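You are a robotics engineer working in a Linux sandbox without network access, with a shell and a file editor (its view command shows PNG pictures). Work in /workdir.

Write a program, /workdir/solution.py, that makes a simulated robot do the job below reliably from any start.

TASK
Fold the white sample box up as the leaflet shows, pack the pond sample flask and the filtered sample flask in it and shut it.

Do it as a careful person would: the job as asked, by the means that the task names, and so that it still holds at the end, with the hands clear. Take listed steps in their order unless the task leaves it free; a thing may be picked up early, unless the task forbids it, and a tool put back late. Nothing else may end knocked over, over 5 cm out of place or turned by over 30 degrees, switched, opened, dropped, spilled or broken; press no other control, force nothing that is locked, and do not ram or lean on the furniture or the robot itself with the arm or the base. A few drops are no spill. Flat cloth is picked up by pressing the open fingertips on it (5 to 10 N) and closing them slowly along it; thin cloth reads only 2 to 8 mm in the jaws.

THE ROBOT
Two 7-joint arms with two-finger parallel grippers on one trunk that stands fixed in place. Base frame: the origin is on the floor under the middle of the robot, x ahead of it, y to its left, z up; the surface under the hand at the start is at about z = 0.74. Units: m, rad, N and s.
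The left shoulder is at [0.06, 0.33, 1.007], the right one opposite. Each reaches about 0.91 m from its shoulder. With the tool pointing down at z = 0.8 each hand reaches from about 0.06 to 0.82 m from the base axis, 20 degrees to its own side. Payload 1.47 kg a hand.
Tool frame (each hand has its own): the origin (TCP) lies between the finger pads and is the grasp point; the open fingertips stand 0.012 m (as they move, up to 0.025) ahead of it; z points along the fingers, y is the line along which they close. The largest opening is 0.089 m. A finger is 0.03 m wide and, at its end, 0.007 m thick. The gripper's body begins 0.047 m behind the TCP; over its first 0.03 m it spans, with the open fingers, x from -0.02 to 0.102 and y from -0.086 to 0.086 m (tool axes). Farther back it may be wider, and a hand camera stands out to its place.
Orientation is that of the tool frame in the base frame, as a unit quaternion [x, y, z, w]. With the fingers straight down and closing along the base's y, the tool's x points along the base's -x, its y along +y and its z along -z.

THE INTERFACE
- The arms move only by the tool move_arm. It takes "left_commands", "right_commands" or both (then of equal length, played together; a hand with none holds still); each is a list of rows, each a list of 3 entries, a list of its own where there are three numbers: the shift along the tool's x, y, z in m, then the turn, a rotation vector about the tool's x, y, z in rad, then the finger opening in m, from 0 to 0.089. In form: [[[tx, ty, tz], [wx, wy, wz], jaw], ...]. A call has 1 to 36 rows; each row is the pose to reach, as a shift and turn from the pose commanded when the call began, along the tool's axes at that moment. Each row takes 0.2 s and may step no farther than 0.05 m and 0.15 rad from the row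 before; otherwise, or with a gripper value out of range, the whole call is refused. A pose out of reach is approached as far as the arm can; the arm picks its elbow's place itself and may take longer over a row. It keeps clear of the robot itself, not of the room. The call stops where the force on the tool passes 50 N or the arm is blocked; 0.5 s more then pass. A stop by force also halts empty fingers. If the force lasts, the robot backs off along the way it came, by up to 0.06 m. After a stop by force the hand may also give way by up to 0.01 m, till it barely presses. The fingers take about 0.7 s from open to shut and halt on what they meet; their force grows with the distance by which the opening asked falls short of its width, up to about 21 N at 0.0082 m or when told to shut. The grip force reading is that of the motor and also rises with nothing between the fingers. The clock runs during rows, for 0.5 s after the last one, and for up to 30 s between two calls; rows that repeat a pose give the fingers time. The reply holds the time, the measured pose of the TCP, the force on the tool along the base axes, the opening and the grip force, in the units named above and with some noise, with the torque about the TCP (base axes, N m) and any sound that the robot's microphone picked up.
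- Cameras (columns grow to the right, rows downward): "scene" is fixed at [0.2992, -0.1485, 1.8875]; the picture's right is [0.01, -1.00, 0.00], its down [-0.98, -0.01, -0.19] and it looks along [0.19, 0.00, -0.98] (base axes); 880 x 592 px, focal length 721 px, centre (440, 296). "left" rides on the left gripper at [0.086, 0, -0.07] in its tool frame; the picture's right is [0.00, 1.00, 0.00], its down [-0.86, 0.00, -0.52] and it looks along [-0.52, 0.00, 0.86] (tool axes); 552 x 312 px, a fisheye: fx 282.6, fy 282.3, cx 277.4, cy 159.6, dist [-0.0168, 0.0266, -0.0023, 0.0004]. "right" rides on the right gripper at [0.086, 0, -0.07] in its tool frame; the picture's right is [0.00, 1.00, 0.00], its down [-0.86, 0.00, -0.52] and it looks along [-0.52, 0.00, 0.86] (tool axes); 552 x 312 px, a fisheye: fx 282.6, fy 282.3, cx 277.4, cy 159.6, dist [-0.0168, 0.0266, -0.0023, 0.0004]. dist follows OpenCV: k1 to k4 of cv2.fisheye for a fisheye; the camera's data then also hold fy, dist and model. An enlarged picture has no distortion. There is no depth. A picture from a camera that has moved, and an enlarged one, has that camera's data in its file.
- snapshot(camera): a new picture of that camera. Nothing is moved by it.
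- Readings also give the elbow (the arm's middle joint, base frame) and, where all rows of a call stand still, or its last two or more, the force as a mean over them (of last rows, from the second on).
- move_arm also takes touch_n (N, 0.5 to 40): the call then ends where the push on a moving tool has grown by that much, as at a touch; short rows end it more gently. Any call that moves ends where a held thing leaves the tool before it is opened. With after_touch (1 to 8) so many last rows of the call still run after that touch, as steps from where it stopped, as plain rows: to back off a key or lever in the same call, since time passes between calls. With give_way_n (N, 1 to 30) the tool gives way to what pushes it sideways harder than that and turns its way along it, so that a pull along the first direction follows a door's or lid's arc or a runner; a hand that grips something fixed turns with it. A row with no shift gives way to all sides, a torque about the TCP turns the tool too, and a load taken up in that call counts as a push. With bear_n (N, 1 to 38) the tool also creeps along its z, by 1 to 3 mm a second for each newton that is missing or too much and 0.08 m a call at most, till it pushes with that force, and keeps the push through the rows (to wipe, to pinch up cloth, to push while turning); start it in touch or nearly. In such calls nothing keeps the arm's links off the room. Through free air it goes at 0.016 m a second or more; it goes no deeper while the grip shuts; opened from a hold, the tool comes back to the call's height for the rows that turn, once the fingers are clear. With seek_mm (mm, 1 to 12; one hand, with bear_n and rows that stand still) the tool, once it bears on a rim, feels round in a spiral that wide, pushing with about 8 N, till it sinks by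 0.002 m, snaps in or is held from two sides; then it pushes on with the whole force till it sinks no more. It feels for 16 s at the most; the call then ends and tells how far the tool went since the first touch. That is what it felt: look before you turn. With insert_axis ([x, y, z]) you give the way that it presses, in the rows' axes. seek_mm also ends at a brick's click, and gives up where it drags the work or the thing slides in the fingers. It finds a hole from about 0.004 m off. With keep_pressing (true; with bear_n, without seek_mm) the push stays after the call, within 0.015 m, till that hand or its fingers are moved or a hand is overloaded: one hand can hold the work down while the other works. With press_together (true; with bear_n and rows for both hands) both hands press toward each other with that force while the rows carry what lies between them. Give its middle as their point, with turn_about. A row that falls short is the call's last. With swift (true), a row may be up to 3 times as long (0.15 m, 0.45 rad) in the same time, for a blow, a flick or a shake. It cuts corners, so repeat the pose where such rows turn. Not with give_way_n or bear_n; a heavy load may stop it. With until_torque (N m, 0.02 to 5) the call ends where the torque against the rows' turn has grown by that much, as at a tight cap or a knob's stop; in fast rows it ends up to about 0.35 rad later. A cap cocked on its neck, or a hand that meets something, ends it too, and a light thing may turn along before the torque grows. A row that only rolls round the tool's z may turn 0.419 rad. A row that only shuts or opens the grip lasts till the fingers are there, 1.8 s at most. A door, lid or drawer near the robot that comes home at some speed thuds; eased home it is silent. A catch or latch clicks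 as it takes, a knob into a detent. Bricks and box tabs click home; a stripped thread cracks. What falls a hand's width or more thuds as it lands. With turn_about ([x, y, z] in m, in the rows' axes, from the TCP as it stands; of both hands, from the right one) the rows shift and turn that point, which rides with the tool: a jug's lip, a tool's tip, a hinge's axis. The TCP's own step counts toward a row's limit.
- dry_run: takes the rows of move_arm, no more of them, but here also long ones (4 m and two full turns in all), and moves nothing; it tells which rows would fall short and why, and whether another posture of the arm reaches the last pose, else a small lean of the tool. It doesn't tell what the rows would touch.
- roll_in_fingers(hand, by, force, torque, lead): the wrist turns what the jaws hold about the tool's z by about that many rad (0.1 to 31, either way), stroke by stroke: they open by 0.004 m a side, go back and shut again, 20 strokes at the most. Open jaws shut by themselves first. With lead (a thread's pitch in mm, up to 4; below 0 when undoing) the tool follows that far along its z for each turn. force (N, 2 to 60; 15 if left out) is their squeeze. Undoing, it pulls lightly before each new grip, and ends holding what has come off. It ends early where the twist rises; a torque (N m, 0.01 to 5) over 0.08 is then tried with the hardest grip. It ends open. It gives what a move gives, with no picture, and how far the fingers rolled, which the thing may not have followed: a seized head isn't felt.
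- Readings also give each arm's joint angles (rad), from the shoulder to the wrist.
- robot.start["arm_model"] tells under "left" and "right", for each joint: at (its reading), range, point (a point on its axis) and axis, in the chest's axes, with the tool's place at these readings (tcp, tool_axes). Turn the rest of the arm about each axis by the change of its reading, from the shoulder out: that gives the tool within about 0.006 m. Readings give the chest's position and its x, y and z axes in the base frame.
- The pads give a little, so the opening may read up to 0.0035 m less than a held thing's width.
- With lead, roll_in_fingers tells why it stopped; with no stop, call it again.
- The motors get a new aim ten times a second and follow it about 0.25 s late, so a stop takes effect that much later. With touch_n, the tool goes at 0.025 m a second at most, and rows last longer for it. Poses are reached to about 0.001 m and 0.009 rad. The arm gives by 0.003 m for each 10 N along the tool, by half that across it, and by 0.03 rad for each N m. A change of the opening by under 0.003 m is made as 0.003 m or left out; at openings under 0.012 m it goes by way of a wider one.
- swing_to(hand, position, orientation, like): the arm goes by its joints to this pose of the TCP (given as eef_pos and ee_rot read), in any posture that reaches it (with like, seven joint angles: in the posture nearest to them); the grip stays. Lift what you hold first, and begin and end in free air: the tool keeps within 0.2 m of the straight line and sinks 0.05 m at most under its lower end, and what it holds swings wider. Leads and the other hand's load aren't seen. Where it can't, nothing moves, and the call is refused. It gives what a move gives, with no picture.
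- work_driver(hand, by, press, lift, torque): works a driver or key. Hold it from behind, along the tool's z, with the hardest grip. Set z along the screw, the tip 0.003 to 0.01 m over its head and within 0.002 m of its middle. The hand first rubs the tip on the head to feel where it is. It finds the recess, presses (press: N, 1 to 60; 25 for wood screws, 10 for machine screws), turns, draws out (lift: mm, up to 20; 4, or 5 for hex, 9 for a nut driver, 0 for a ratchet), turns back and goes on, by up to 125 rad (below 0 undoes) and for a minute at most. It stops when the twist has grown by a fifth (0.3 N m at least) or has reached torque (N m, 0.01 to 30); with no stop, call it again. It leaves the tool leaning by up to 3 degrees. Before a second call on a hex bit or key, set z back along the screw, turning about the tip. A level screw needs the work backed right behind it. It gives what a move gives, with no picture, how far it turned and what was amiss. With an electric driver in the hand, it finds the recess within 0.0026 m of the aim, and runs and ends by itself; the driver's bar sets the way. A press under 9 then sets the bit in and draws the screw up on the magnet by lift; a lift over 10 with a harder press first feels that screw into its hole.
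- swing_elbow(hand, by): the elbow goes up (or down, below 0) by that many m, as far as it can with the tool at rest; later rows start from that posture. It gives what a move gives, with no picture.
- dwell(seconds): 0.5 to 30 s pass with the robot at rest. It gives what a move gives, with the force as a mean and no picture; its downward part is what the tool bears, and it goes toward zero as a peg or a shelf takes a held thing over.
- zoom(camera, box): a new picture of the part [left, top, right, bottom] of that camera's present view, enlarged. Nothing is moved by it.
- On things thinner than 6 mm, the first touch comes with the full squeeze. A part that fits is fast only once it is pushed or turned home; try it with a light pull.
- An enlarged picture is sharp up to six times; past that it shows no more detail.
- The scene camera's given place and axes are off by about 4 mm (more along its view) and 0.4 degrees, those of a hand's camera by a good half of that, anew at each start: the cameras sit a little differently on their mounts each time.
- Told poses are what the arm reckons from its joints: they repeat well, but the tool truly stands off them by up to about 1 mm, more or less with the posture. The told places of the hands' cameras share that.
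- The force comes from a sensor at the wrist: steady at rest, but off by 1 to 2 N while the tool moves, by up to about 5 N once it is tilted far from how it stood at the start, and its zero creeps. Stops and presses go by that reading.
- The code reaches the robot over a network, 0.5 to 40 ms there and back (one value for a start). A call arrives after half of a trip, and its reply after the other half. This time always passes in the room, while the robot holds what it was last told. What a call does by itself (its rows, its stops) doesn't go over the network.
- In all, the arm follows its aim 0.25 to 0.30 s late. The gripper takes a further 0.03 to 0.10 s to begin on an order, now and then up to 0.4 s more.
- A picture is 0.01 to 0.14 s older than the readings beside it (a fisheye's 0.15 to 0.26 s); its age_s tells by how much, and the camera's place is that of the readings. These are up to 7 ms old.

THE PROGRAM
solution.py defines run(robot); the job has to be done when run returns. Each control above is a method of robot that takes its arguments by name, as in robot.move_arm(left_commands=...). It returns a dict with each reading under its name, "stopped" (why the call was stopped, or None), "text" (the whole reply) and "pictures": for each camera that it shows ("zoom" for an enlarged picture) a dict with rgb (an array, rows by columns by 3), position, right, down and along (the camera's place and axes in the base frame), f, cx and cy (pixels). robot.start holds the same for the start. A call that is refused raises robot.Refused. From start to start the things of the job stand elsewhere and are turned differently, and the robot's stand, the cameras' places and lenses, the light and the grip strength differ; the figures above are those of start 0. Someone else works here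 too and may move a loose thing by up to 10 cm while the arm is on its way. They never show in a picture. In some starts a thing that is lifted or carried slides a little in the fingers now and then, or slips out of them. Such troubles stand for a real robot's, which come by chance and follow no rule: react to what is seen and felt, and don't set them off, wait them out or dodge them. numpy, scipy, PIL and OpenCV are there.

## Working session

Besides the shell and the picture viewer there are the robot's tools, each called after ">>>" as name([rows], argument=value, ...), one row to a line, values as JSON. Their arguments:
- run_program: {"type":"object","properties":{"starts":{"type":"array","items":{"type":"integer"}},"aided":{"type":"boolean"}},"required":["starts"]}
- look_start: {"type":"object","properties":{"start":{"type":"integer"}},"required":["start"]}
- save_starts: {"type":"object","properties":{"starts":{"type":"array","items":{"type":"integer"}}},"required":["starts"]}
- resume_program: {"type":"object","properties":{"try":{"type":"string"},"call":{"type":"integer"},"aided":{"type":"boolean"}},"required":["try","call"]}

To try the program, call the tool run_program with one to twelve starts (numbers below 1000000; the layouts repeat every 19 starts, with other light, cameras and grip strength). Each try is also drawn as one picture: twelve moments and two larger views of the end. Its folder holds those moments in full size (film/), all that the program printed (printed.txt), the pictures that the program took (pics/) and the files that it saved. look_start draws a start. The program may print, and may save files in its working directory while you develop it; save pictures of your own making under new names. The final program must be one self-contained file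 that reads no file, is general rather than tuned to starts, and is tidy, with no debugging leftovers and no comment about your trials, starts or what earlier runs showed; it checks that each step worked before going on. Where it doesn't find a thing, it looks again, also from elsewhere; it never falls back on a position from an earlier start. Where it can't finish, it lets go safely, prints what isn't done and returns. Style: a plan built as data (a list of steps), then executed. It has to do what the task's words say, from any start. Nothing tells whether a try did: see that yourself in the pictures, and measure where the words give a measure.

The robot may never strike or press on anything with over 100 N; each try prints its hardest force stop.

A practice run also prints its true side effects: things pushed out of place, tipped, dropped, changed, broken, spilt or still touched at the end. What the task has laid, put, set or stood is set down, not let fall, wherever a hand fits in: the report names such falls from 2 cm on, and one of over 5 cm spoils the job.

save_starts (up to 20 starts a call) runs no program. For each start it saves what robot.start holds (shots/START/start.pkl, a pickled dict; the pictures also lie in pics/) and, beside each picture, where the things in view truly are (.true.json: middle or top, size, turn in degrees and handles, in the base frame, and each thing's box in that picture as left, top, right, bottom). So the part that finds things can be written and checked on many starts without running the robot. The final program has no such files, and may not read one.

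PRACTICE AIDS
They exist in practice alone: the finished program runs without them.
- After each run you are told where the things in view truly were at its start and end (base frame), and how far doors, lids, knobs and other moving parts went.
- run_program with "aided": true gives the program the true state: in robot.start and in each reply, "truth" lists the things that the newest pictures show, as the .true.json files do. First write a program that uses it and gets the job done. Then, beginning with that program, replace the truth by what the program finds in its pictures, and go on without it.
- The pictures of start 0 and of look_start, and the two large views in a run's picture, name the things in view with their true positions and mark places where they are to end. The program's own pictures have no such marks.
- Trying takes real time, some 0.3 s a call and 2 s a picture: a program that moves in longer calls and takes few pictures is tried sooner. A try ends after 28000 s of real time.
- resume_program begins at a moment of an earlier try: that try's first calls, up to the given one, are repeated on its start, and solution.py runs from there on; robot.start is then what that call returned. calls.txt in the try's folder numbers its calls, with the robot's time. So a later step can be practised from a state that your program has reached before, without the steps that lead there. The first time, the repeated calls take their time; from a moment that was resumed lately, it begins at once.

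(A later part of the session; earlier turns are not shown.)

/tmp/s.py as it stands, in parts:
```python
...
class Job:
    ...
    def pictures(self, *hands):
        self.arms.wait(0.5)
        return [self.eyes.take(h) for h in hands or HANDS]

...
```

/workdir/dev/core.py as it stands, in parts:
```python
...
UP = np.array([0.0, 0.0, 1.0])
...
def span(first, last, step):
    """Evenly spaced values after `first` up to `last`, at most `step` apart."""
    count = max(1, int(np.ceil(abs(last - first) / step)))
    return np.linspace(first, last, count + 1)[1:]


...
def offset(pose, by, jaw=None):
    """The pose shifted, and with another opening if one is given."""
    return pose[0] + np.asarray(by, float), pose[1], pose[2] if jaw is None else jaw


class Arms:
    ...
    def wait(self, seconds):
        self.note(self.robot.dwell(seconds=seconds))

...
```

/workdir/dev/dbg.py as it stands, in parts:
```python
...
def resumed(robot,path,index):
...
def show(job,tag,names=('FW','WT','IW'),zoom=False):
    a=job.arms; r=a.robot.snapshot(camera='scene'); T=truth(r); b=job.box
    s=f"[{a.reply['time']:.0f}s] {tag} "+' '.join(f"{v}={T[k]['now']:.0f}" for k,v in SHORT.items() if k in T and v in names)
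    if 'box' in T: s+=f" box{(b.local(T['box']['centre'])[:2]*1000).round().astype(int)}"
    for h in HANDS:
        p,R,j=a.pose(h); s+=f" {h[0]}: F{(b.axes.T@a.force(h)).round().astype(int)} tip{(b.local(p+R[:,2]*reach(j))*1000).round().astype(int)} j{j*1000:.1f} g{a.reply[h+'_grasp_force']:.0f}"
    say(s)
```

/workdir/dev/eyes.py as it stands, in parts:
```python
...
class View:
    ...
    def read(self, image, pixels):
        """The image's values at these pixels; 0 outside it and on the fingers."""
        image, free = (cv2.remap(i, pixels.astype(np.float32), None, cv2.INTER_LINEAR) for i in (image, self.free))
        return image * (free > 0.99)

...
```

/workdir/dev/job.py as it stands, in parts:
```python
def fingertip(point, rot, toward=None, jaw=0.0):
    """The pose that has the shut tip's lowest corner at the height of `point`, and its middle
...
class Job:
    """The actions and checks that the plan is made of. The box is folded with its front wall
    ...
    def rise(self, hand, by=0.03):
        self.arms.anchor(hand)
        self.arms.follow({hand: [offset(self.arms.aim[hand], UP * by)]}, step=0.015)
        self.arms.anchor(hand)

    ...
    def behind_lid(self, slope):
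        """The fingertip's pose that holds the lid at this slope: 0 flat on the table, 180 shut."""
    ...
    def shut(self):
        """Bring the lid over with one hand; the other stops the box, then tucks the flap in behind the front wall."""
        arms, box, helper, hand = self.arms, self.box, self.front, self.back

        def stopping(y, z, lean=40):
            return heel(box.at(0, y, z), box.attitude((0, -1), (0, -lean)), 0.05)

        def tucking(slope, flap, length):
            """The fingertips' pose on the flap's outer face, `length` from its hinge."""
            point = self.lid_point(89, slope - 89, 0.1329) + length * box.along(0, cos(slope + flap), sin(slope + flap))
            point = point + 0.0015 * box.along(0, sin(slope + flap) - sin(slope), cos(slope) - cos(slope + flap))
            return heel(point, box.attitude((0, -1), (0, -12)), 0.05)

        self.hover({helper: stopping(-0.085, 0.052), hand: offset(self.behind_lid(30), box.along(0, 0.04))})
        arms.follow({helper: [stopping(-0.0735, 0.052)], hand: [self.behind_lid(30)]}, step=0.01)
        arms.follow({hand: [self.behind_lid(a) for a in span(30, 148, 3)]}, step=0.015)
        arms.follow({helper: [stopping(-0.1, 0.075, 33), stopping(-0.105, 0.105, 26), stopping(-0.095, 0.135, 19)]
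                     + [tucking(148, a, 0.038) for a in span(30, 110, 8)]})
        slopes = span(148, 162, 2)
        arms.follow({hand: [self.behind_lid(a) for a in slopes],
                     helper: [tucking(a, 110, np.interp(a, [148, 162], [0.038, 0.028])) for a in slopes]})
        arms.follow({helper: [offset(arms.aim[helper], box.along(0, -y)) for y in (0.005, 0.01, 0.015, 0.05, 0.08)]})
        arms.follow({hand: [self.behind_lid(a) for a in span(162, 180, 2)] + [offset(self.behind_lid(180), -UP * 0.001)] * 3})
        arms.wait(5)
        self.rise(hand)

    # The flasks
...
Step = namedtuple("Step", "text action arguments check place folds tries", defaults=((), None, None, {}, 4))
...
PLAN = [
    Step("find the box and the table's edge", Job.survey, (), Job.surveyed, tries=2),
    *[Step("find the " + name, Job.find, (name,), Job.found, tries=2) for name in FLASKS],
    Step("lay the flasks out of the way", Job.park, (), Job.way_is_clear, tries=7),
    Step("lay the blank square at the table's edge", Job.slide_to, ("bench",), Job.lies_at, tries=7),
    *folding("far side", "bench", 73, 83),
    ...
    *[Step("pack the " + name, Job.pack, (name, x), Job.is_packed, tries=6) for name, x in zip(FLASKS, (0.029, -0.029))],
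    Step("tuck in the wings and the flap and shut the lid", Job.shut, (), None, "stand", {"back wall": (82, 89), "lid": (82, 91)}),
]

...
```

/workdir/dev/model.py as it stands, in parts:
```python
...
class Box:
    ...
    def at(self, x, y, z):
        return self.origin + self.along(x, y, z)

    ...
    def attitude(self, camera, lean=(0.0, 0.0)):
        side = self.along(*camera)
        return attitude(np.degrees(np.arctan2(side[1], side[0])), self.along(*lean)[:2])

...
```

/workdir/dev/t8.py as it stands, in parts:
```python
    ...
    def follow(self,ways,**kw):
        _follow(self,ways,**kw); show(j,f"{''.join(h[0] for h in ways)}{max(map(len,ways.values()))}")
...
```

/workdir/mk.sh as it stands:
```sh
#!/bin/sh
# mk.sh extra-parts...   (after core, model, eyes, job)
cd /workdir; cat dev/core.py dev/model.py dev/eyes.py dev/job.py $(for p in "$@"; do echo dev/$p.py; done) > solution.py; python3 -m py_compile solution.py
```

```bash
cd /workdir; cp dev/job.py old/job_056.py; for s in 8 11 13 14; do echo == $s; grep -v '11 mm apart\|heard click' runs/056_start$s/trace.txt | cut -c1-200 | tail -n +4; done
```

```text
== 8
   #17 no filtered sample flask [0.769, 0.263, 0.749]
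[93s] #19 find the filtered sample f @0.537,0.027,192 
edge 0.386 {'pond': (array([0.732, 0.169]), 330), 'filt': (array([0.77 , 0.263]), 24)} [array([ 2.4,  1. , -2.4]), array([ 0.9,  3.1, -0.8])]
[124s] #21 lay the blank square at th @0.502,-0.161,180 
[155s] #23 lift the far side @0.503,-0.163,180 LS=25
   !! hands 12 mm apart at 17/18
[192s] #25 fold up the far side @0.504,-0.164,180 LS=83
[229s] #27 lift the near side @0.509,-0.167,180 RS=25
   !! hands 12 mm apart at 17/18
[265s] #29 fold up the near side @0.512,-0.169,180 RS=83
[329s] #31 turn in the front ears @0.512,-0.169,180 RFE=89 LFE=89
[393s] #33 turn in the back ears @0.514,-0.171,181 RBE=88 LBE=87
[429s] #35 lift the inner wall @0.517,-0.172,181 IW=21
[496s] #37 fold the front wall up and @0.523,-0.172,181 RS=89 LS=89 FW=90 WT=86 IW=94
[516s] #39 make room for the lid @0.487,-0.031,180 LBE=83
   !! hands 10 mm apart at 7/14
[550s] #41 lift the flap @0.488,-0.033,180 FL=25
[588s] #43 fold up the flap @0.489,-0.035,180 FL=66
[631s] #45 lift the near wing @0.493,-0.037,180 RW=26
[671s] #47 fold up the near wing @0.494,-0.039,180 RW=84
[707s] #49 lift the far wing @0.497,-0.042,180 LW=24
[748s] #51 fold up the far wing @0.498,-0.043,180 LW=89
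[782s] #53 lift the lid @0.500,-0.045,179 BW=16 FL=69
[820s] #55 fold up the back wall @0.502,-0.046,179 BW=43 FL=65
[860s] #60 pack the pond sample flask @0.502,-0.046,179 LBE=86 FL=68
[900s] #65 pack the filtered sample f @0.502,-0.046,179 
[941s] #67 tuck in the wings and the  @0.502,-0.045,179 BW=87 LID=91 FL=73 WRONG FL 73 is 89
The box is folded and shut, with both flasks in it.
== 11
[93s] #18 find the filtered sample f @0.532,-0.183,202 
edge 0.336 {'pond': (array([0.422, 0.182]), 168), 'filt': (array([0.646, 0.094]), 198)} [array([-0.1, -0. , -7.5]), array([ 1.9,  2.9, -0.1])]
[122s] #20 lay the blank square at th @0.454,-0.189,180 
[157s] #22 lift the far side @0.454,-0.191,180 LS=25
[193s] #24 fold up the far side @0.455,-0.193,179 LS=83
[233s] #26 lift the near side @0.459,-0.196,180 RS=25
[267s] #28 fold up the near side @0.462,-0.198,181 RS=83
[331s] #30 turn in the front ears @0.462,-0.198,181 RFE=88 LFE=89
[396s] #32 turn in the back ears @0.463,-0.199,180 RBE=88 LBE=89
[433s] #34 lift the inner wall @0.465,-0.200,181 IW=19
[501s] #36 fold the front wall up and @0.471,-0.201,180 RS=89 LS=89 FW=90 WT=86 IW=94
[520s] #38 make room for the lid @0.438,-0.058,179 RBE=84 LBE=85
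   !! hands 10 mm apart at 7/14
[554s] #40 lift the flap @0.438,-0.060,180 FL=25
[590s] #42 fold up the flap @0.440,-0.062,180 FL=66
[630s] #44 lift the near wing @0.443,-0.064,179 RW=25
[671s] #46 fold up the near wing @0.444,-0.066,179 RW=85
[709s] #48 lift the far wing @0.446,-0.069,179 LW=25
[752s] #50 fold up the far wing @0.447,-0.071,179 LW=88
[787s] #52 lift the lid @0.448,-0.073,178 BW=17 FL=69
[823s] #54 fold up the back wall @0.450,-0.073,178 RBE=89 BW=42 FL=65
[861s] #59 pack the pond sample flask @0.449,-0.074,178 LBE=89 FL=68
[897s] #64 pack the filtered sample f @0.449,-0.074,178 
[938s] #66 tuck in the wings and the  @0.449,-0.072,178 RS=92 BW=89 LID=91 FL=75 WRONG FL 75 is 89
The box is folded and shut, with both flasks in it.
== 13
[96s] #18 find the filtered sample f @0.591,-0.146,193 
edge 0.386 {'pond': (array([0.466, 0.214]), 60), 'filt': (array([0.708, 0.106]), 342)} [array([1.1, 1.3, 1.9]), array([ 0.2, -0.6,  1.7])]
[125s] #20 lay the blank square at th @0.502,-0.161,180 
[167s] #22 lift the far side @0.503,-0.163,180 
[200s] #24 lift the far side @0.505,-0.166,180 LS=25
[235s] #26 fold up the far side @0.507,-0.167,180 LS=83
[272s] #28 lift the near side @0.510,-0.170,180 RS=25
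   !! hands 12 mm apart at 17/18
[307s] #30 fold up the near side @0.513,-0.173,180 RS=83
[372s] #32 turn in the front ears @0.515,-0.172,180 RFE=88 LFE=92
[438s] #34 turn in the back ears @0.517,-0.174,181 RBE=86 LBE=88
[476s] #36 lift the inner wall @0.521,-0.175,181 IW=20
[545s] #38 fold the front wall up and @0.527,-0.176,181 RS=89 LS=88 FW=90 WT=86 IW=94
[571s] #40 make room for the lid @0.487,-0.031,180 
[605s] #42 lift the flap @0.488,-0.032,180 FL=25
[642s] #44 fold up the flap @0.488,-0.034,180 FL=66
[686s] #46 lift the near wing @0.493,-0.036,180 RW=25
[727s] #48 fold up the near wing @0.494,-0.039,180 RW=85
[766s] #50 lift the far wing @0.496,-0.042,180 LW=24
[808s] #52 fold up the far wing @0.498,-0.045,180 LW=87
[844s] #54 lift the lid @0.499,-0.048,179 BW=16 FL=70
[884s] #56 fold up the back wall @0.501,-0.048,179 BW=42 FL=65
[920s] #61 pack the pond sample flask @0.501,-0.049,179 
[958s] #66 pack the filtered sample f @0.501,-0.049,179 
[999s] #68 tuck in the wings and the  @0.502,-0.049,179 BW=88 LID=88 FL=73 WRONG FL 73 is 90
The box is folded and shut, with both flasks in it.
== 14
[92s] #18 find the filtered sample f @0.482,-0.247,153 
edge 0.286 {'pond': (array([0.408, 0.016]), 240), 'filt': (array([0.572, 0.052]), 84)} [array([-0.3,  1.9, -1.2]), array([ 0.3,  0.5, -2.6])]
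[128s] #24 lay the flasks out of the  @0.482,-0.247,153 
[166s] #30 lay the flasks out of the  @0.482,-0.246,153 
[198s] #32 lay the blank square at th @0.410,-0.191,180 
[232s] #34 lift the far side @0.411,-0.194,180 LS=24
   !! hands 12 mm apart at 0/12
[267s] #36 fold up the far side @0.412,-0.196,180 LS=84
[304s] #38 lift the near side @0.416,-0.199,180 RS=24
   !! hands 12 mm apart at 17/18
[339s] #40 fold up the near side @0.418,-0.201,181 RS=83
[403s] #42 turn in the front ears @0.421,-0.201,180 RS=80 RFE=88 LFE=88
[469s] #44 turn in the back ears @0.421,-0.202,180 RBE=88 LBE=88
[509s] #46 lift the inner wall @0.423,-0.202,180 IW=21
[574s] #48 fold the front wall up and @0.426,-0.204,180 RS=89 LS=88 FW=90 WT=86 IW=94
[595s] #50 make room for the lid @0.446,-0.060,180 RBE=84
   !! hands 10 mm apart at 7/14
[627s] #52 lift the flap @0.447,-0.062,180 FL=26
[662s] #54 fold up the flap @0.448,-0.064,180 FL=66
[703s] #56 lift the near wing @0.452,-0.067,180 RW=23
[743s] #58 fold up the near wing @0.454,-0.069,180 RW=84
[782s] #60 lift the far wing @0.456,-0.071,180 LW=25
[820s] #62 fold up the far wing @0.456,-0.073,180 LW=87
[854s] #64 lift the lid @0.457,-0.076,179 BW=15
[892s] #66 fold up the back wall @0.459,-0.077,180 LBE=89 BW=42
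[925s] #71 pack the pond sample flask @0.459,-0.077,180 
[962s] #76 pack the filtered sample f @0.459,-0.077,180 
[1002s] #78 tuck in the wings and the  @0.459,-0.077,179 BW=89 LID=91 FL=75 WRONG FL 75 is 89
The box is folded and shut, with both flasks in it.
```

View /workdir/runs/056_start13/film.png

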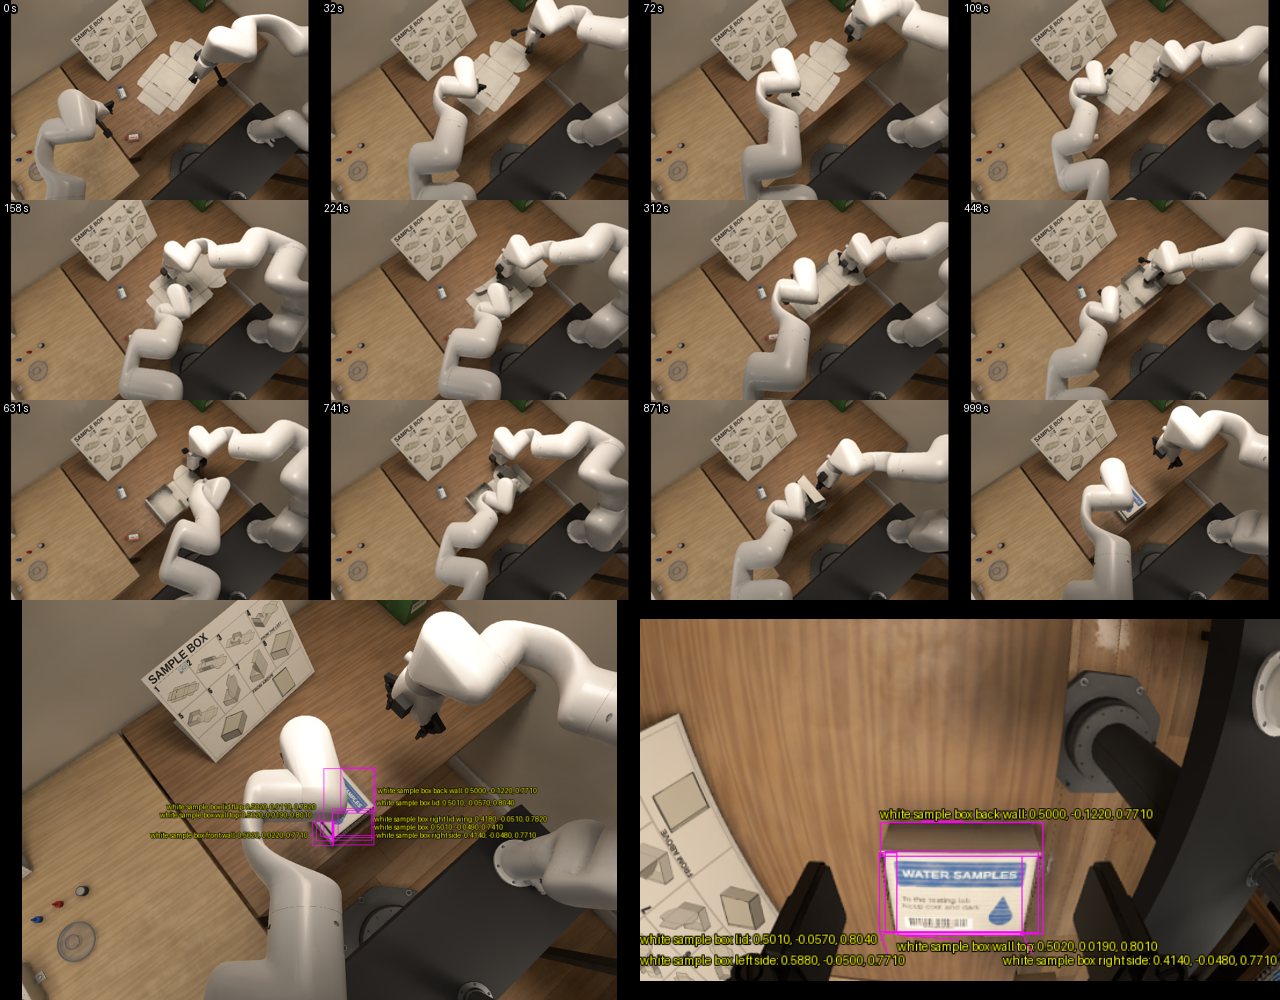

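```bash
cd /workdir && tail -22 runs/056_start13/calls.txt; cat > dev/t9.py <<'EOF'
def run(robot):
    j=resumed(robot,'056_start13',66); a=j.arms; N=('BW','LID','FL','RW','LW','RBE')
    show(j,'start',N)
    p=a.aim['right']
    j.rise('right'); show(j,'up',N)
    for t in (2,5,10,20,30):
        a.wait(t); show(j,'wait',N)
    b=j.box
    for z in (.062,.059,.056,.054):
        rot=b.attitude((0,1))
        a.follow({'right':[fingertip(b.at(0,-.04,.09),rot)]}); a.follow({'right':[fingertip(b.at(0,-.04,z),rot)]*4},step=.005); show(j,f'press {z}',N)
        a.wait(10); show(j,'held',N)
        j.rise('right'); show(j,'up',N)
        for t in (5,20):
            a.wait(t); show(j,'wait',N)
EOF
./mk.sh dbg t9
```

```text
471 956.6 s move_arm
472 957.4 s move_arm
473 958.5 s dwell
474 958.5 s snapshot
475 958.5 s snapshot
476 963.6 s move_arm
477 965.6 s move_arm
478 967.2 s move_arm
479 975.0 s move_arm
480 976.4 s move_arm
481 979.8 s move_arm
482 981.8 s move_arm
483 983.4 s move_arm
484 986.4 s move_arm
485 992.0 s dwell
486 993.1 s move_arm
487 995.7 s move_arm
488 996.9 s move_arm
489 997.7 s move_arm
490 998.8 s dwell
491 998.8 s snapshot
492 998.8 s snapshot
```

>>> resume_program(try="056_start13", call=485, aided=true)

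```text
start 13: the program ran to its end; ended at 1229 s after 57 calls; force stops 0; side effects: none; picture: runs/057_start13/film.png
truly, at the start (base frame, m): white sample box middle [0.59, -0.145, 0.741], turned -167.0 degrees; pond sample flask middle [0.466, 0.214, 0.749], turned 58.0 degrees; white sample box inside top [0.591, -0.147, 0.743], turned -167.0 degrees; filtered sample flask middle [0.707, 0.106, 0.749], turned -17.0 degrees; white sample box right side middle [0.477, -0.171, 0.741], turned to -0.0 degrees (shut 90.0, open 0.0); white sample box right back ear middle [0.498, -0.266, 0.741], turned to 0.0 degrees (shut 90.0, open 0.0); white sample box right front ear middle [0.456, -0.075, 0.741], turned to -0.0 degrees (shut 90.0, open 0.0); white sample box back wall middle [0.612, -0.244, 0.741], turned to -0.0 degrees (shut 90.0, open 0.0); white sample box right lid wing middle [0.533, -0.364, 0.741], turned to 0.0 degrees (shut 90.0, open 0.0); white sample box front wall middle [0.568, -0.046, 0.741], turned to -0.0 degrees (shut 90.0, open 0.0); white sample box inner wall middle [0.554, 0.017, 0.741], turned to -0.0 degrees (shut 90.0, open 0.0); white sample box wall top middle [0.561, -0.014, 0.741], turned to -0.0 degrees (shut 90.0, open 0.0); white sample box lid middle [0.633, -0.338, 0.741], turned to -0.0 degrees (shut 90.0, open 0.0); white sample box left side middle [0.704, -0.12, 0.741], turned to -0.0 degrees (shut 90.0, open 0.0); white sample box left back ear middle [0.725, -0.215, 0.741], turned to 0.0 degrees (shut 90.0, open 0.0); white sample box left front ear middle [0.682, -0.025, 0.741], turned to -0.0 degrees (shut 90.0, open 0.0)
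truly, at the end (base frame, m): white sample box middle [0.501, -0.049, 0.741], turned 179.0 degrees; pond sample flask middle [0.471, -0.052, 0.752], turned 89.0 degrees; white sample box inside top [0.501, -0.051, 0.743], turned 179.0 degrees; filtered sample flask middle [0.53, -0.052, 0.752], turned 90.0 degrees; white sample box wall top middle [0.502, 0.019, 0.801], turned to 83.7 degrees (shut 90.0, open 0.0); white sample box lid middle [0.501, -0.056, 0.797], turned to 94.8 degrees (shut 90.0, open 0.0); white sample box inner wall middle [0.502, 0.015, 0.772], turned to 95.6 degrees (shut 90.0, open 0.0); white sample box lid flap middle [0.502, 0.011, 0.769], turned to 85.0 degrees (shut 90.0, open 0.0); white sample box front wall middle [0.502, 0.022, 0.771], turned to 89.6 degrees (shut 90.0, open 0.0); white sample box right front ear middle [0.445, 0.02, 0.771], turned to 89.6 degrees (shut 90.0, open 0.0); white sample box left front ear middle [0.559, 0.018, 0.771], turned to 89.6 degrees (shut 90.0, open 0.0); white sample box right lid wing middle [0.418, -0.053, 0.775], turned to 88.3 degrees (shut 90.0, open 0.0); white sample box left lid wing middle [0.584, -0.055, 0.775], turned to 88.3 degrees (shut 90.0, open 0.0); white sample box right side middle [0.414, -0.048, 0.771], turned to 89.8 degrees (shut 90.0, open 0.0); white sample box left side middle [0.588, -0.05, 0.771], turned to 89.8 degrees (shut 90.0, open 0.0); white sample box back wall middle [0.5, -0.122, 0.771], turned to 88.0 degrees (shut 90.0, open 0.0)
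truly, parts that move: white sample box right side turns from 90 (shut) to 0 (open) degrees: -0 at the start, -0.1 to 140.3 on the way, 89.8 at the end; white sample box right back ear turns from 90 (shut) to 0 (open) degrees: 0 at the start, -11.4 to 147.1 on the way, 89.4 at the end; white sample box right front ear turns from 90 (shut) to 0 (open) degrees: -0 at the start, -11.4 to 146 on the way, 89.6 at the end; white sample box back wall turns from 90 (shut) to 0 (open) degrees: -0 at the start, -2.7 to 90.4 on the way, 88 at the end; white sample box right lid wing turns from 90 (shut) to 0 (open) degrees: 0 at the start, -0.4 to 143.5 on the way, 88.3 at the end; white sample box front wall turns from 90 (shut) to 0 (open) degrees: -0 at the start, -0.9 to 90.5 on the way, 89.6 at the end; white sample box inner wall turns from 90 (shut) to 0 (open) degrees: -0 at the start, -0 to 124.8 on the way, 95.6 at the end; white sample box wall top turns from 90 (shut) to 0 (open) degrees: -0 at the start, -0.5 to 86.6 on the way, 83.7 at the end
```

```bash
cd /workdir && cut -c1-200 runs/057_start13/trace.txt | sed 's/ l: .* r:/ r:/'
```

```text
[992s] start RBE=90 BW=90 LID=90 FL=91 RW=88 LW=88 box[0 0] r: F[0 1 3] tip[-1 33 64] j0.0 g22
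[993s] up RBE=89 BW=88 LID=89 FL=90 RW=88 LW=88 box[0 0] r: F[0 0 0] tip[ 0 33 93] j0.0 g22
[996s] wait RBE=89 BW=88 LID=89 FL=90 RW=88 LW=88 box[0 0] r: F[0 0 1] tip[ 0 33 93] j0.0 g23
[1001s] wait RBE=89 BW=88 LID=89 FL=90 RW=88 LW=88 box[0 0] r: F[0 0 1] tip[ 0 33 93] j0.0 g22
[1012s] wait RBE=89 BW=88 LID=89 FL=90 RW=88 LW=88 box[0 0] r: F[1 0 1] tip[ 0 33 93] j0.0 g23
[1032s] wait RBE=89 BW=88 LID=89 FL=90 RW=88 LW=88 box[0 0] r: F[1 0 1] tip[ 0 33 93] j0.0 g23
[1063s] wait RBE=89 BW=88 LID=89 FL=90 RW=88 LW=88 box[0 0] r: F[1 0 0] tip[ 0 33 93] j0.0 g23
   !! hands 10 mm apart at 0/1
   !! hands 8 mm apart at 0/4
[1066s] press 0.062 BW=88 LID=92 FL=88 RW=88 LW=88 box[0 0] r: F[1 0 2] tip[  0 -40  62] j0.0 g22
[1077s] held BW=88 LID=92 FL=88 RW=88 LW=88 box[0 0] r: F[1 0 1] tip[  0 -40  62] j0.0 g22
   !! hands 10 mm apart at 0/1
[1078s] up BW=88 LID=92 FL=88 RW=88 LW=88 box[0 0] r: F[1 0 1] tip[  0 -40  92] j0.0 g23
[1084s] wait BW=88 LID=92 FL=88 RW=88 LW=88 box[0 0] r: F[1 0 1] tip[  0 -39  92] j0.0 g22
[1104s] wait BW=88 LID=92 FL=88 RW=88 LW=88 box[0 0] r: F[1 0 1] tip[  0 -40  92] j0.0 g22
   !! hands 10 mm apart at 0/1
   !! hands 8 mm apart at 0/4
[1108s] press 0.059 BW=88 LID=93 FL=87 RW=88 LW=88 box[0 0] r: F[1 0 3] tip[  0 -40  60] j0.0 g22
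[1118s] held BW=88 LID=94 FL=86 RW=88 LW=88 box[0 1] r: F[0 0 2] tip[  0 -40  60] j0.0 g22
   !! hands 10 mm apart at 0/1
[1120s] up BW=88 LID=94 FL=86 RW=88 LW=88 box[0 1] r: F[1 0 1] tip[  0 -40  90] j0.0 g23
[1125s] wait BW=88 LID=94 FL=86 RW=88 LW=88 box[0 1] r: F[1 0 1] tip[  0 -40  89] j0.0 g23
[1146s] wait BW=88 LID=94 FL=86 RW=88 LW=88 box[0 1] r: F[1 0 1] tip[  0 -40  89] j0.0 g23
   !! hands 10 mm apart at 0/1
   !! hands 8 mm apart at 0/4
[1149s] press 0.056 BW=88 LID=94 FL=86 RW=88 LW=88 box[0 1] r: F[2 1 5] tip[ -1 -41  58] j0.0 g22
[1160s] held BW=88 LID=94 FL=86 RW=88 LW=88 box[0 0] r: F[2 1 5] tip[ -1 -41  58] j0.0 g22
   !! hands 9 mm apart at 0/1
[1161s] up BW=88 LID=94 FL=86 RW=88 LW=88 box[0 0] r: F[0 0 1] tip[  0 -40  86] j0.0 g23
[1167s] wait BW=88 LID=94 FL=86 RW=88 LW=88 box[0 0] r: F[0 0 1] tip[ -1 -40  86] j0.0 g22
[1187s] wait BW=88 LID=94 FL=86 RW=88 LW=88 box[0 0] r: F[0 0 1] tip[ -1 -40  86] j0.0 g22
   !! hands 10 mm apart at 0/1
   !! hands 8 mm apart at 0/4
[1191s] press 0.054 BW=88 LID=95 FL=85 RW=88 LW=88 box[0 0] r: F[2 1 6] tip[  0 -40  57] j0.0 g22
[1202s] held BW=88 LID=95 FL=85 RW=88 LW=88 box[0 0] r: F[2 1 6] tip[  0 -40  57] j0.0 g22
   !! hands 8 mm apart at 0/1
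[1203s] up BW=88 LID=95 FL=85 RW=88 LW=88 box[0 0] r: F[0 0 1] tip[  0 -40  83] j0.0 g22
[1208s] wait BW=88 LID=95 FL=85 RW=88 LW=88 box[0 0] r: F[0 0 0] tip[  0 -40  83] j0.0 g23
[1229s] wait BW=88 LID=95 FL=85 RW=88 LW=88 box[0 0] r: F[0 0 1] tip[  0 -40  83] j0.0 g23
```

```bash
cd /workdir && python3 - <<'EOF'
p='dev/job.py'; s=open(p).read()
def rep(a,b):
    global s
    assert s.count(a)==1,a
    s=s.replace(a,b)
rep('''for y in (0.005, 0.01, 0.015, 0.05, 0.08)]})
        arms.follow({hand: [self.behind_lid(a) for a in span(162, 180, 2)] + [offset(self.behind_lid(180), -UP * 0.001)] * 3})
        arms.wait(5)
        self.rise(hand)
''','''for y in (0.005, 0.01, 0.015, 0.05, 0.13)]})
        arms.follow({hand: [self.behind_lid(a) for a in span(162, 180, 2)] + [offset(self.behind_lid(180), -UP * 0.001)] * 3})
        arms.wait(5)
        self.rise(hand, 0.02)
        arms.follow({hand: [fingertip(box.at(0, -0.04, z), box.attitude((0, 1))) for z in (0.085, 0.07, 0.066, 0.063, 0.0613, 0.0613)]}, step=0.015)
        arms.wait(3)
        self.rise(hand)

    def is_level(self):
        return self.box.folds["back wall"] + self.box.folds["lid"] > 175
''')
rep('''        """Bring the lid over with one hand; the other stops the box, then tucks the flap in behind the front wall."""''',
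'''        """Bring the lid over with one hand while the other stops the box and tucks the flap in, then press the lid level."""''')
rep('''    Step("tuck in the wings and the flap and shut the lid", Job.shut, (), None, "stand", {"back wall": (82, 89), "lid": (82, 91)}),
''','''    Step("tuck in the wings and the flap and shut the lid", Job.shut, (), Job.is_level, "stand",
         {"back wall": (82, 89), "lid": (82, 91), "flap": (52, 89), "near wing": (70, 88), "far wing": (70, 88)}),
''')
open(p,'w').write(s)
p='dev/core.py'; s=open(p).read()
s='''"""Folds the sample box from its flat blank, packs the two flasks in it and shuts it.

The box is a model of hinged panels, fitted to the edges in the hand cameras' pictures. PLAN lists the steps;
after each action the robot looks at the box again, and goes on only once the step's checks are met.
Lengths are in m, angles in degrees and forces in N.
"""
'''+s
open(p,'w').write(s)
EOF
./mk.sh dbg
```

```text
(no output)
```

>>> run_program(starts=[19,20,21,22,23,24,25,26,28,29,31,34], aided=true)

```text
start 19: the program ran to its end; ended at 321 s after 184 calls; force stops 0; side effects: none; picture: runs/058_start19/film.png
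truly, at the start (base frame, m): white sample box middle [0.472, -0.168, 0.741], turned -164.0 degrees; pond sample flask middle [0.606, 0.139, 0.749], turned -68.0 degrees; white sample box inside top [0.473, -0.17, 0.743], turned -164.0 degrees; filtered sample flask middle [0.662, -0.021, 0.749], turned 106.0 degrees; white sample box inner wall middle [0.427, -0.008, 0.741], turned to -0.0 degrees (shut 90.0, open 0.0); white sample box right back ear middle [0.387, -0.294, 0.741], turned to 0.0 degrees (shut 90.0, open 0.0); white sample box right side middle [0.36, -0.2, 0.741], turned to -0.0 degrees (shut 90.0, open 0.0); white sample box wall top middle [0.436, -0.039, 0.741], turned to -0.0 degrees (shut 90.0, open 0.0); white sample box back wall middle [0.5, -0.266, 0.741], turned to -0.0 degrees (shut 90.0, open 0.0); white sample box right front ear middle [0.334, -0.106, 0.741], turned to -0.0 degrees (shut 90.0, open 0.0); white sample box right lid wing middle [0.426, -0.389, 0.741], turned to 0.0 degrees (shut 90.0, open 0.0); white sample box front wall middle [0.445, -0.071, 0.741], turned to -0.0 degrees (shut 90.0, open 0.0); white sample box left front ear middle [0.557, -0.043, 0.741], turned to -0.0 degrees (shut 90.0, open 0.0); white sample box lid middle [0.526, -0.358, 0.741], turned to -0.0 degrees (shut 90.0, open 0.0); white sample box left back ear middle [0.61, -0.231, 0.741], turned to 0.0 degrees (shut 90.0, open 0.0); white sample box left side middle [0.584, -0.137, 0.741], turned to -0.0 degrees (shut 90.0, open 0.0)
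truly, at the end (base frame, m): white sample box middle [0.466, -0.2, 0.742], turned 180.0 degrees; pond sample flask middle [0.606, 0.139, 0.749], turned -68.0 degrees; white sample box inside top [0.466, -0.202, 0.743], turned 180.0 degrees; filtered sample flask middle [0.662, -0.021, 0.749], turned 106.0 degrees; white sample box lid middle [0.466, -0.397, 0.741], turned to 0.5 degrees (shut 90.0, open 0.0); white sample box left front ear middle [0.53, -0.129, 0.777], turned to 85.3 degrees (shut 90.0, open 0.0); white sample box left side middle [0.559, -0.2, 0.771], turned to 77.7 degrees (shut 90.0, open 0.0); white sample box back wall middle [0.466, -0.301, 0.742], turned to -0.7 degrees (shut 90.0, open 0.0); white sample box lid flap middle [0.466, -0.489, 0.742], turned to 0.1 degrees (shut 90.0, open 0.0); white sample box right lid wing middle [0.362, -0.401, 0.742], turned to 0.2 degrees (shut 90.0, open 0.0); white sample box left lid wing middle [0.57, -0.401, 0.742], turned to 0.1 degrees (shut 90.0, open 0.0); white sample box right back ear middle [0.375, -0.297, 0.771], turned to -0.9 degrees (shut 90.0, open 0.0); white sample box left back ear middle [0.559, -0.298, 0.771], turned to -0.8 degrees (shut 90.0, open 0.0); white sample box front wall middle [0.466, -0.099, 0.742], turned to 0.6 degrees (shut 90.0, open 0.0); white sample box right front ear middle [0.405, -0.132, 0.774], turned to 91.2 degrees (shut 90.0, open 0.0); white sample box wall top middle [0.466, -0.066, 0.742], turned to 0.0 degrees (shut 90.0, open 0.0)
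truly, parts that move: white sample box inner wall turns from 90 (shut) to 0 (open) degrees: -0 at the start, -0 to -0 on the way, -0 at the end; white sample box right back ear turns from 90 (shut) to 0 (open) degrees: 0 at the start, -10.9 to 0.1 on the way, -0.9 at the end; white sample box right side turns from 90 (shut) to 0 (open) degrees: -0 at the start, -0.1 to 140.1 on the way, 83.3 at the end; white sample box wall top turns from 90 (shut) to 0 (open) degrees: -0 at the start, -0 to -0 on the way, 0 at the end; white sample box back wall turns from 90 (shut) to 0 (open) degrees: -0 at the start, -4.2 to 0.1 on the way, -0.7 at the end; white sample box right front ear turns from 90 (shut) to 0 (open) degrees: -0 at the start, -10.9 to 153.8 on the way, 91.2 at the end; white sample box right lid wing turns from 90 (shut) to 0 (open) degrees: 0 at the start, 0 to 0.2 on the way, 0.2 at the end; white sample box front wall turns from 90 (shut) to 0 (open) degrees: -0 at the start, -0 to 1.2 on the way, 0.6 at the end
Stopped: row 1 steps farther than a row can; nothing moved. Not done: turn in the front ears; turn in the back ears; lift the inner wall; fold the front wall up and latch it; make room for the lid; lift the flap; fold up the flap; lift the near wing; fold up the near wing; lift the far wing; fold up the far wing; lift the lid; fold up the back wall; pack the pond sample flask; pack the filtered sample flask; tuck in the wings and the flap and shut the lid.

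start 20: the program ran to its end; ended at 388 s after 201 calls; force stops 0; side effects: none; picture: runs/058_start20/film.png
truly, at the start (base frame, m): white sample box middle [0.579, -0.028, 0.741], turned 144.0 degrees; pond sample flask middle [0.485, 0.226, 0.749], turned 130.0 degrees; white sample box inside top [0.578, -0.03, 0.743], turned 144.0 degrees; filtered sample flask middle [0.749, 0.177, 0.749], turned -43.0 degrees; white sample box right back ear middle [0.428, -0.04, 0.741], turned to 0.0 degrees (shut 90.0, open 0.0); white sample box back wall middle [0.52, -0.111, 0.741], turned to -0.0 degrees (shut 90.0, open 0.0); white sample box right lid wing middle [0.378, -0.131, 0.741], turned to 0.0 degrees (shut 90.0, open 0.0); white sample box lid middle [0.464, -0.189, 0.741], turned to -0.0 degrees (shut 90.0, open 0.0); white sample box right side middle [0.484, 0.039, 0.741], turned to -0.0 degrees (shut 90.0, open 0.0); white sample box lid flap middle [0.411, -0.263, 0.741], turned to -0.0 degrees (shut 90.0, open 0.0); white sample box left back ear middle [0.616, -0.175, 0.741], turned to 0.0 degrees (shut 90.0, open 0.0); white sample box left lid wing middle [0.547, -0.252, 0.741], turned to 0.0 degrees (shut 90.0, open 0.0); white sample box left side middle [0.673, -0.096, 0.741], turned to -0.0 degrees (shut 90.0, open 0.0); white sample box right front ear middle [0.541, 0.119, 0.741], turned to -0.0 degrees (shut 90.0, open 0.0); white sample box front wall middle [0.638, 0.054, 0.741], turned to -0.0 degrees (shut 90.0, open 0.0); white sample box wall top middle [0.657, 0.081, 0.741], turned to -0.0 degrees (shut 90.0, open 0.0)
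truly, at the end (base frame, m): white sample box middle [0.512, -0.169, 0.742], turned -179.0 degrees; pond sample flask middle [0.485, 0.226, 0.749], turned 130.0 degrees; white sample box inside top [0.512, -0.171, 0.743], turned -179.0 degrees; filtered sample flask middle [0.749, 0.177, 0.749], turned -43.0 degrees; white sample box inner wall middle [0.511, -0.002, 0.741], turned to 0.2 degrees (shut 90.0, open 0.0); white sample box wall top middle [0.511, -0.035, 0.742], turned to 0.2 degrees (shut 90.0, open 0.0); white sample box front wall middle [0.511, -0.068, 0.742], turned to -0.5 degrees (shut 90.0, open 0.0); white sample box left back ear middle [0.578, -0.239, 0.777], turned to 85.3 degrees (shut 90.0, open 0.0); white sample box left side middle [0.605, -0.168, 0.771], turned to 77.0 degrees (shut 90.0, open 0.0); white sample box right front ear middle [0.451, -0.1, 0.774], turned to 86.2 degrees (shut 90.0, open 0.0); white sample box left front ear middle [0.576, -0.099, 0.777], turned to 87.1 degrees (shut 90.0, open 0.0); white sample box back wall middle [0.513, -0.27, 0.742], turned to 0.1 degrees (shut 90.0, open 0.0); white sample box right back ear middle [0.453, -0.238, 0.774], turned to 90.4 degrees (shut 90.0, open 0.0); white sample box right side middle [0.423, -0.17, 0.771], turned to 83.7 degrees (shut 90.0, open 0.0); white sample box left lid wing middle [0.618, -0.368, 0.742], turned to 0.1 degrees (shut 90.0, open 0.0); white sample box lid middle [0.514, -0.366, 0.741], turned to 0.0 degrees (shut 90.0, open 0.0)
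truly, parts that move: white sample box right back ear turns from 90 (shut) to 0 (open) degrees: 0 at the start, -11.2 to 154 on the way, 90.4 at the end; white sample box back wall turns from 90 (shut) to 0 (open) degrees: -0 at the start, -0.8 to 0.4 on the way, 0.1 at the end; white sample box right lid wing turns from 90 (shut) to 0 (open) degrees: 0 at the start, 0 to 0.2 on the way, 0.2 at the end; white sample box lid turns from 90 (shut) to 0 (open) degrees: -0 at the start, -0.1 to 0.6 on the way, 0 at the end; white sample box right side turns from 90 (shut) to 0 (open) degrees: -0 at the start, -0.2 to 140.3 on the way, 83.7 at the end; white sample box lid flap turns from 90 (shut) to 0 (open) degrees: -0 at the start, -0 to 0.1 on the way, 0.1 at the end; white sample box left back ear turns from 90 (shut) to 0 (open) degrees: 0 at the start, -12.7 to 144.5 on the way, 85.3 at the end; white sample box left lid wing turns from 90 (shut) to 0 (open) degrees: 0 at the start, 0 to 0.1 on the way, 0.1 at the end
Stopped: row 1 steps farther than a row can; nothing moved. Not done: turn in the back ears; lift the inner wall; fold the front wall up and latch it; make room for the lid; lift the flap; fold up the flap; lift the near wing; fold up the near wing; lift the far wing; fold up the far wing; lift the lid; fold up the back wall; pack the pond sample flask; pack the filtered sample flask; tuck in the wings and the flap and shut the lid.

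start 21: the program ran to its end; ended at 1033 s after 522 calls; force stops 1, the hardest at 50 N; side effects: none; picture: runs/058_start21/film.png
truly, at the start (base frame, m): white sample box middle [0.54, -0.271, 0.741], turned 5.0 degrees; pond sample flask middle [0.468, 0.127, 0.749], turned -26.0 degrees; white sample box inside top [0.539, -0.269, 0.743], turned 5.0 degrees; filtered sample flask middle [0.574, 0.115, 0.749], turned 139.0 degrees; white sample box lid flap middle [0.515, 0.017, 0.741], turned to -0.0 degrees (shut 90.0, open 0.0); white sample box left lid wing middle [0.419, -0.08, 0.741], turned to 0.0 degrees (shut 90.0, open 0.0); white sample box lid middle [0.523, -0.074, 0.741], turned to 0.0 degrees (shut 90.0, open 0.0); white sample box left side middle [0.424, -0.28, 0.741], turned to -0.0 degrees (shut 90.0, open 0.0); white sample box left front ear middle [0.432, -0.378, 0.741], turned to -0.0 degrees (shut 90.0, open 0.0); white sample box right lid wing middle [0.626, -0.062, 0.741], turned to 0.0 degrees (shut 90.0, open 0.0); white sample box front wall middle [0.548, -0.372, 0.741], turned to -0.0 degrees (shut 90.0, open 0.0); white sample box left back ear middle [0.416, -0.183, 0.741], turned to 0.0 degrees (shut 90.0, open 0.0); white sample box wall top middle [0.551, -0.404, 0.741], turned to -0.0 degrees (shut 90.0, open 0.0); white sample box back wall middle [0.531, -0.17, 0.741], turned to -0.0 degrees (shut 90.0, open 0.0); white sample box inner wall middle [0.554, -0.437, 0.741], turned to -0.0 degrees (shut 90.0, open 0.0); white sample box right back ear middle [0.647, -0.164, 0.741], turned to 0.0 degrees (shut 90.0, open 0.0)
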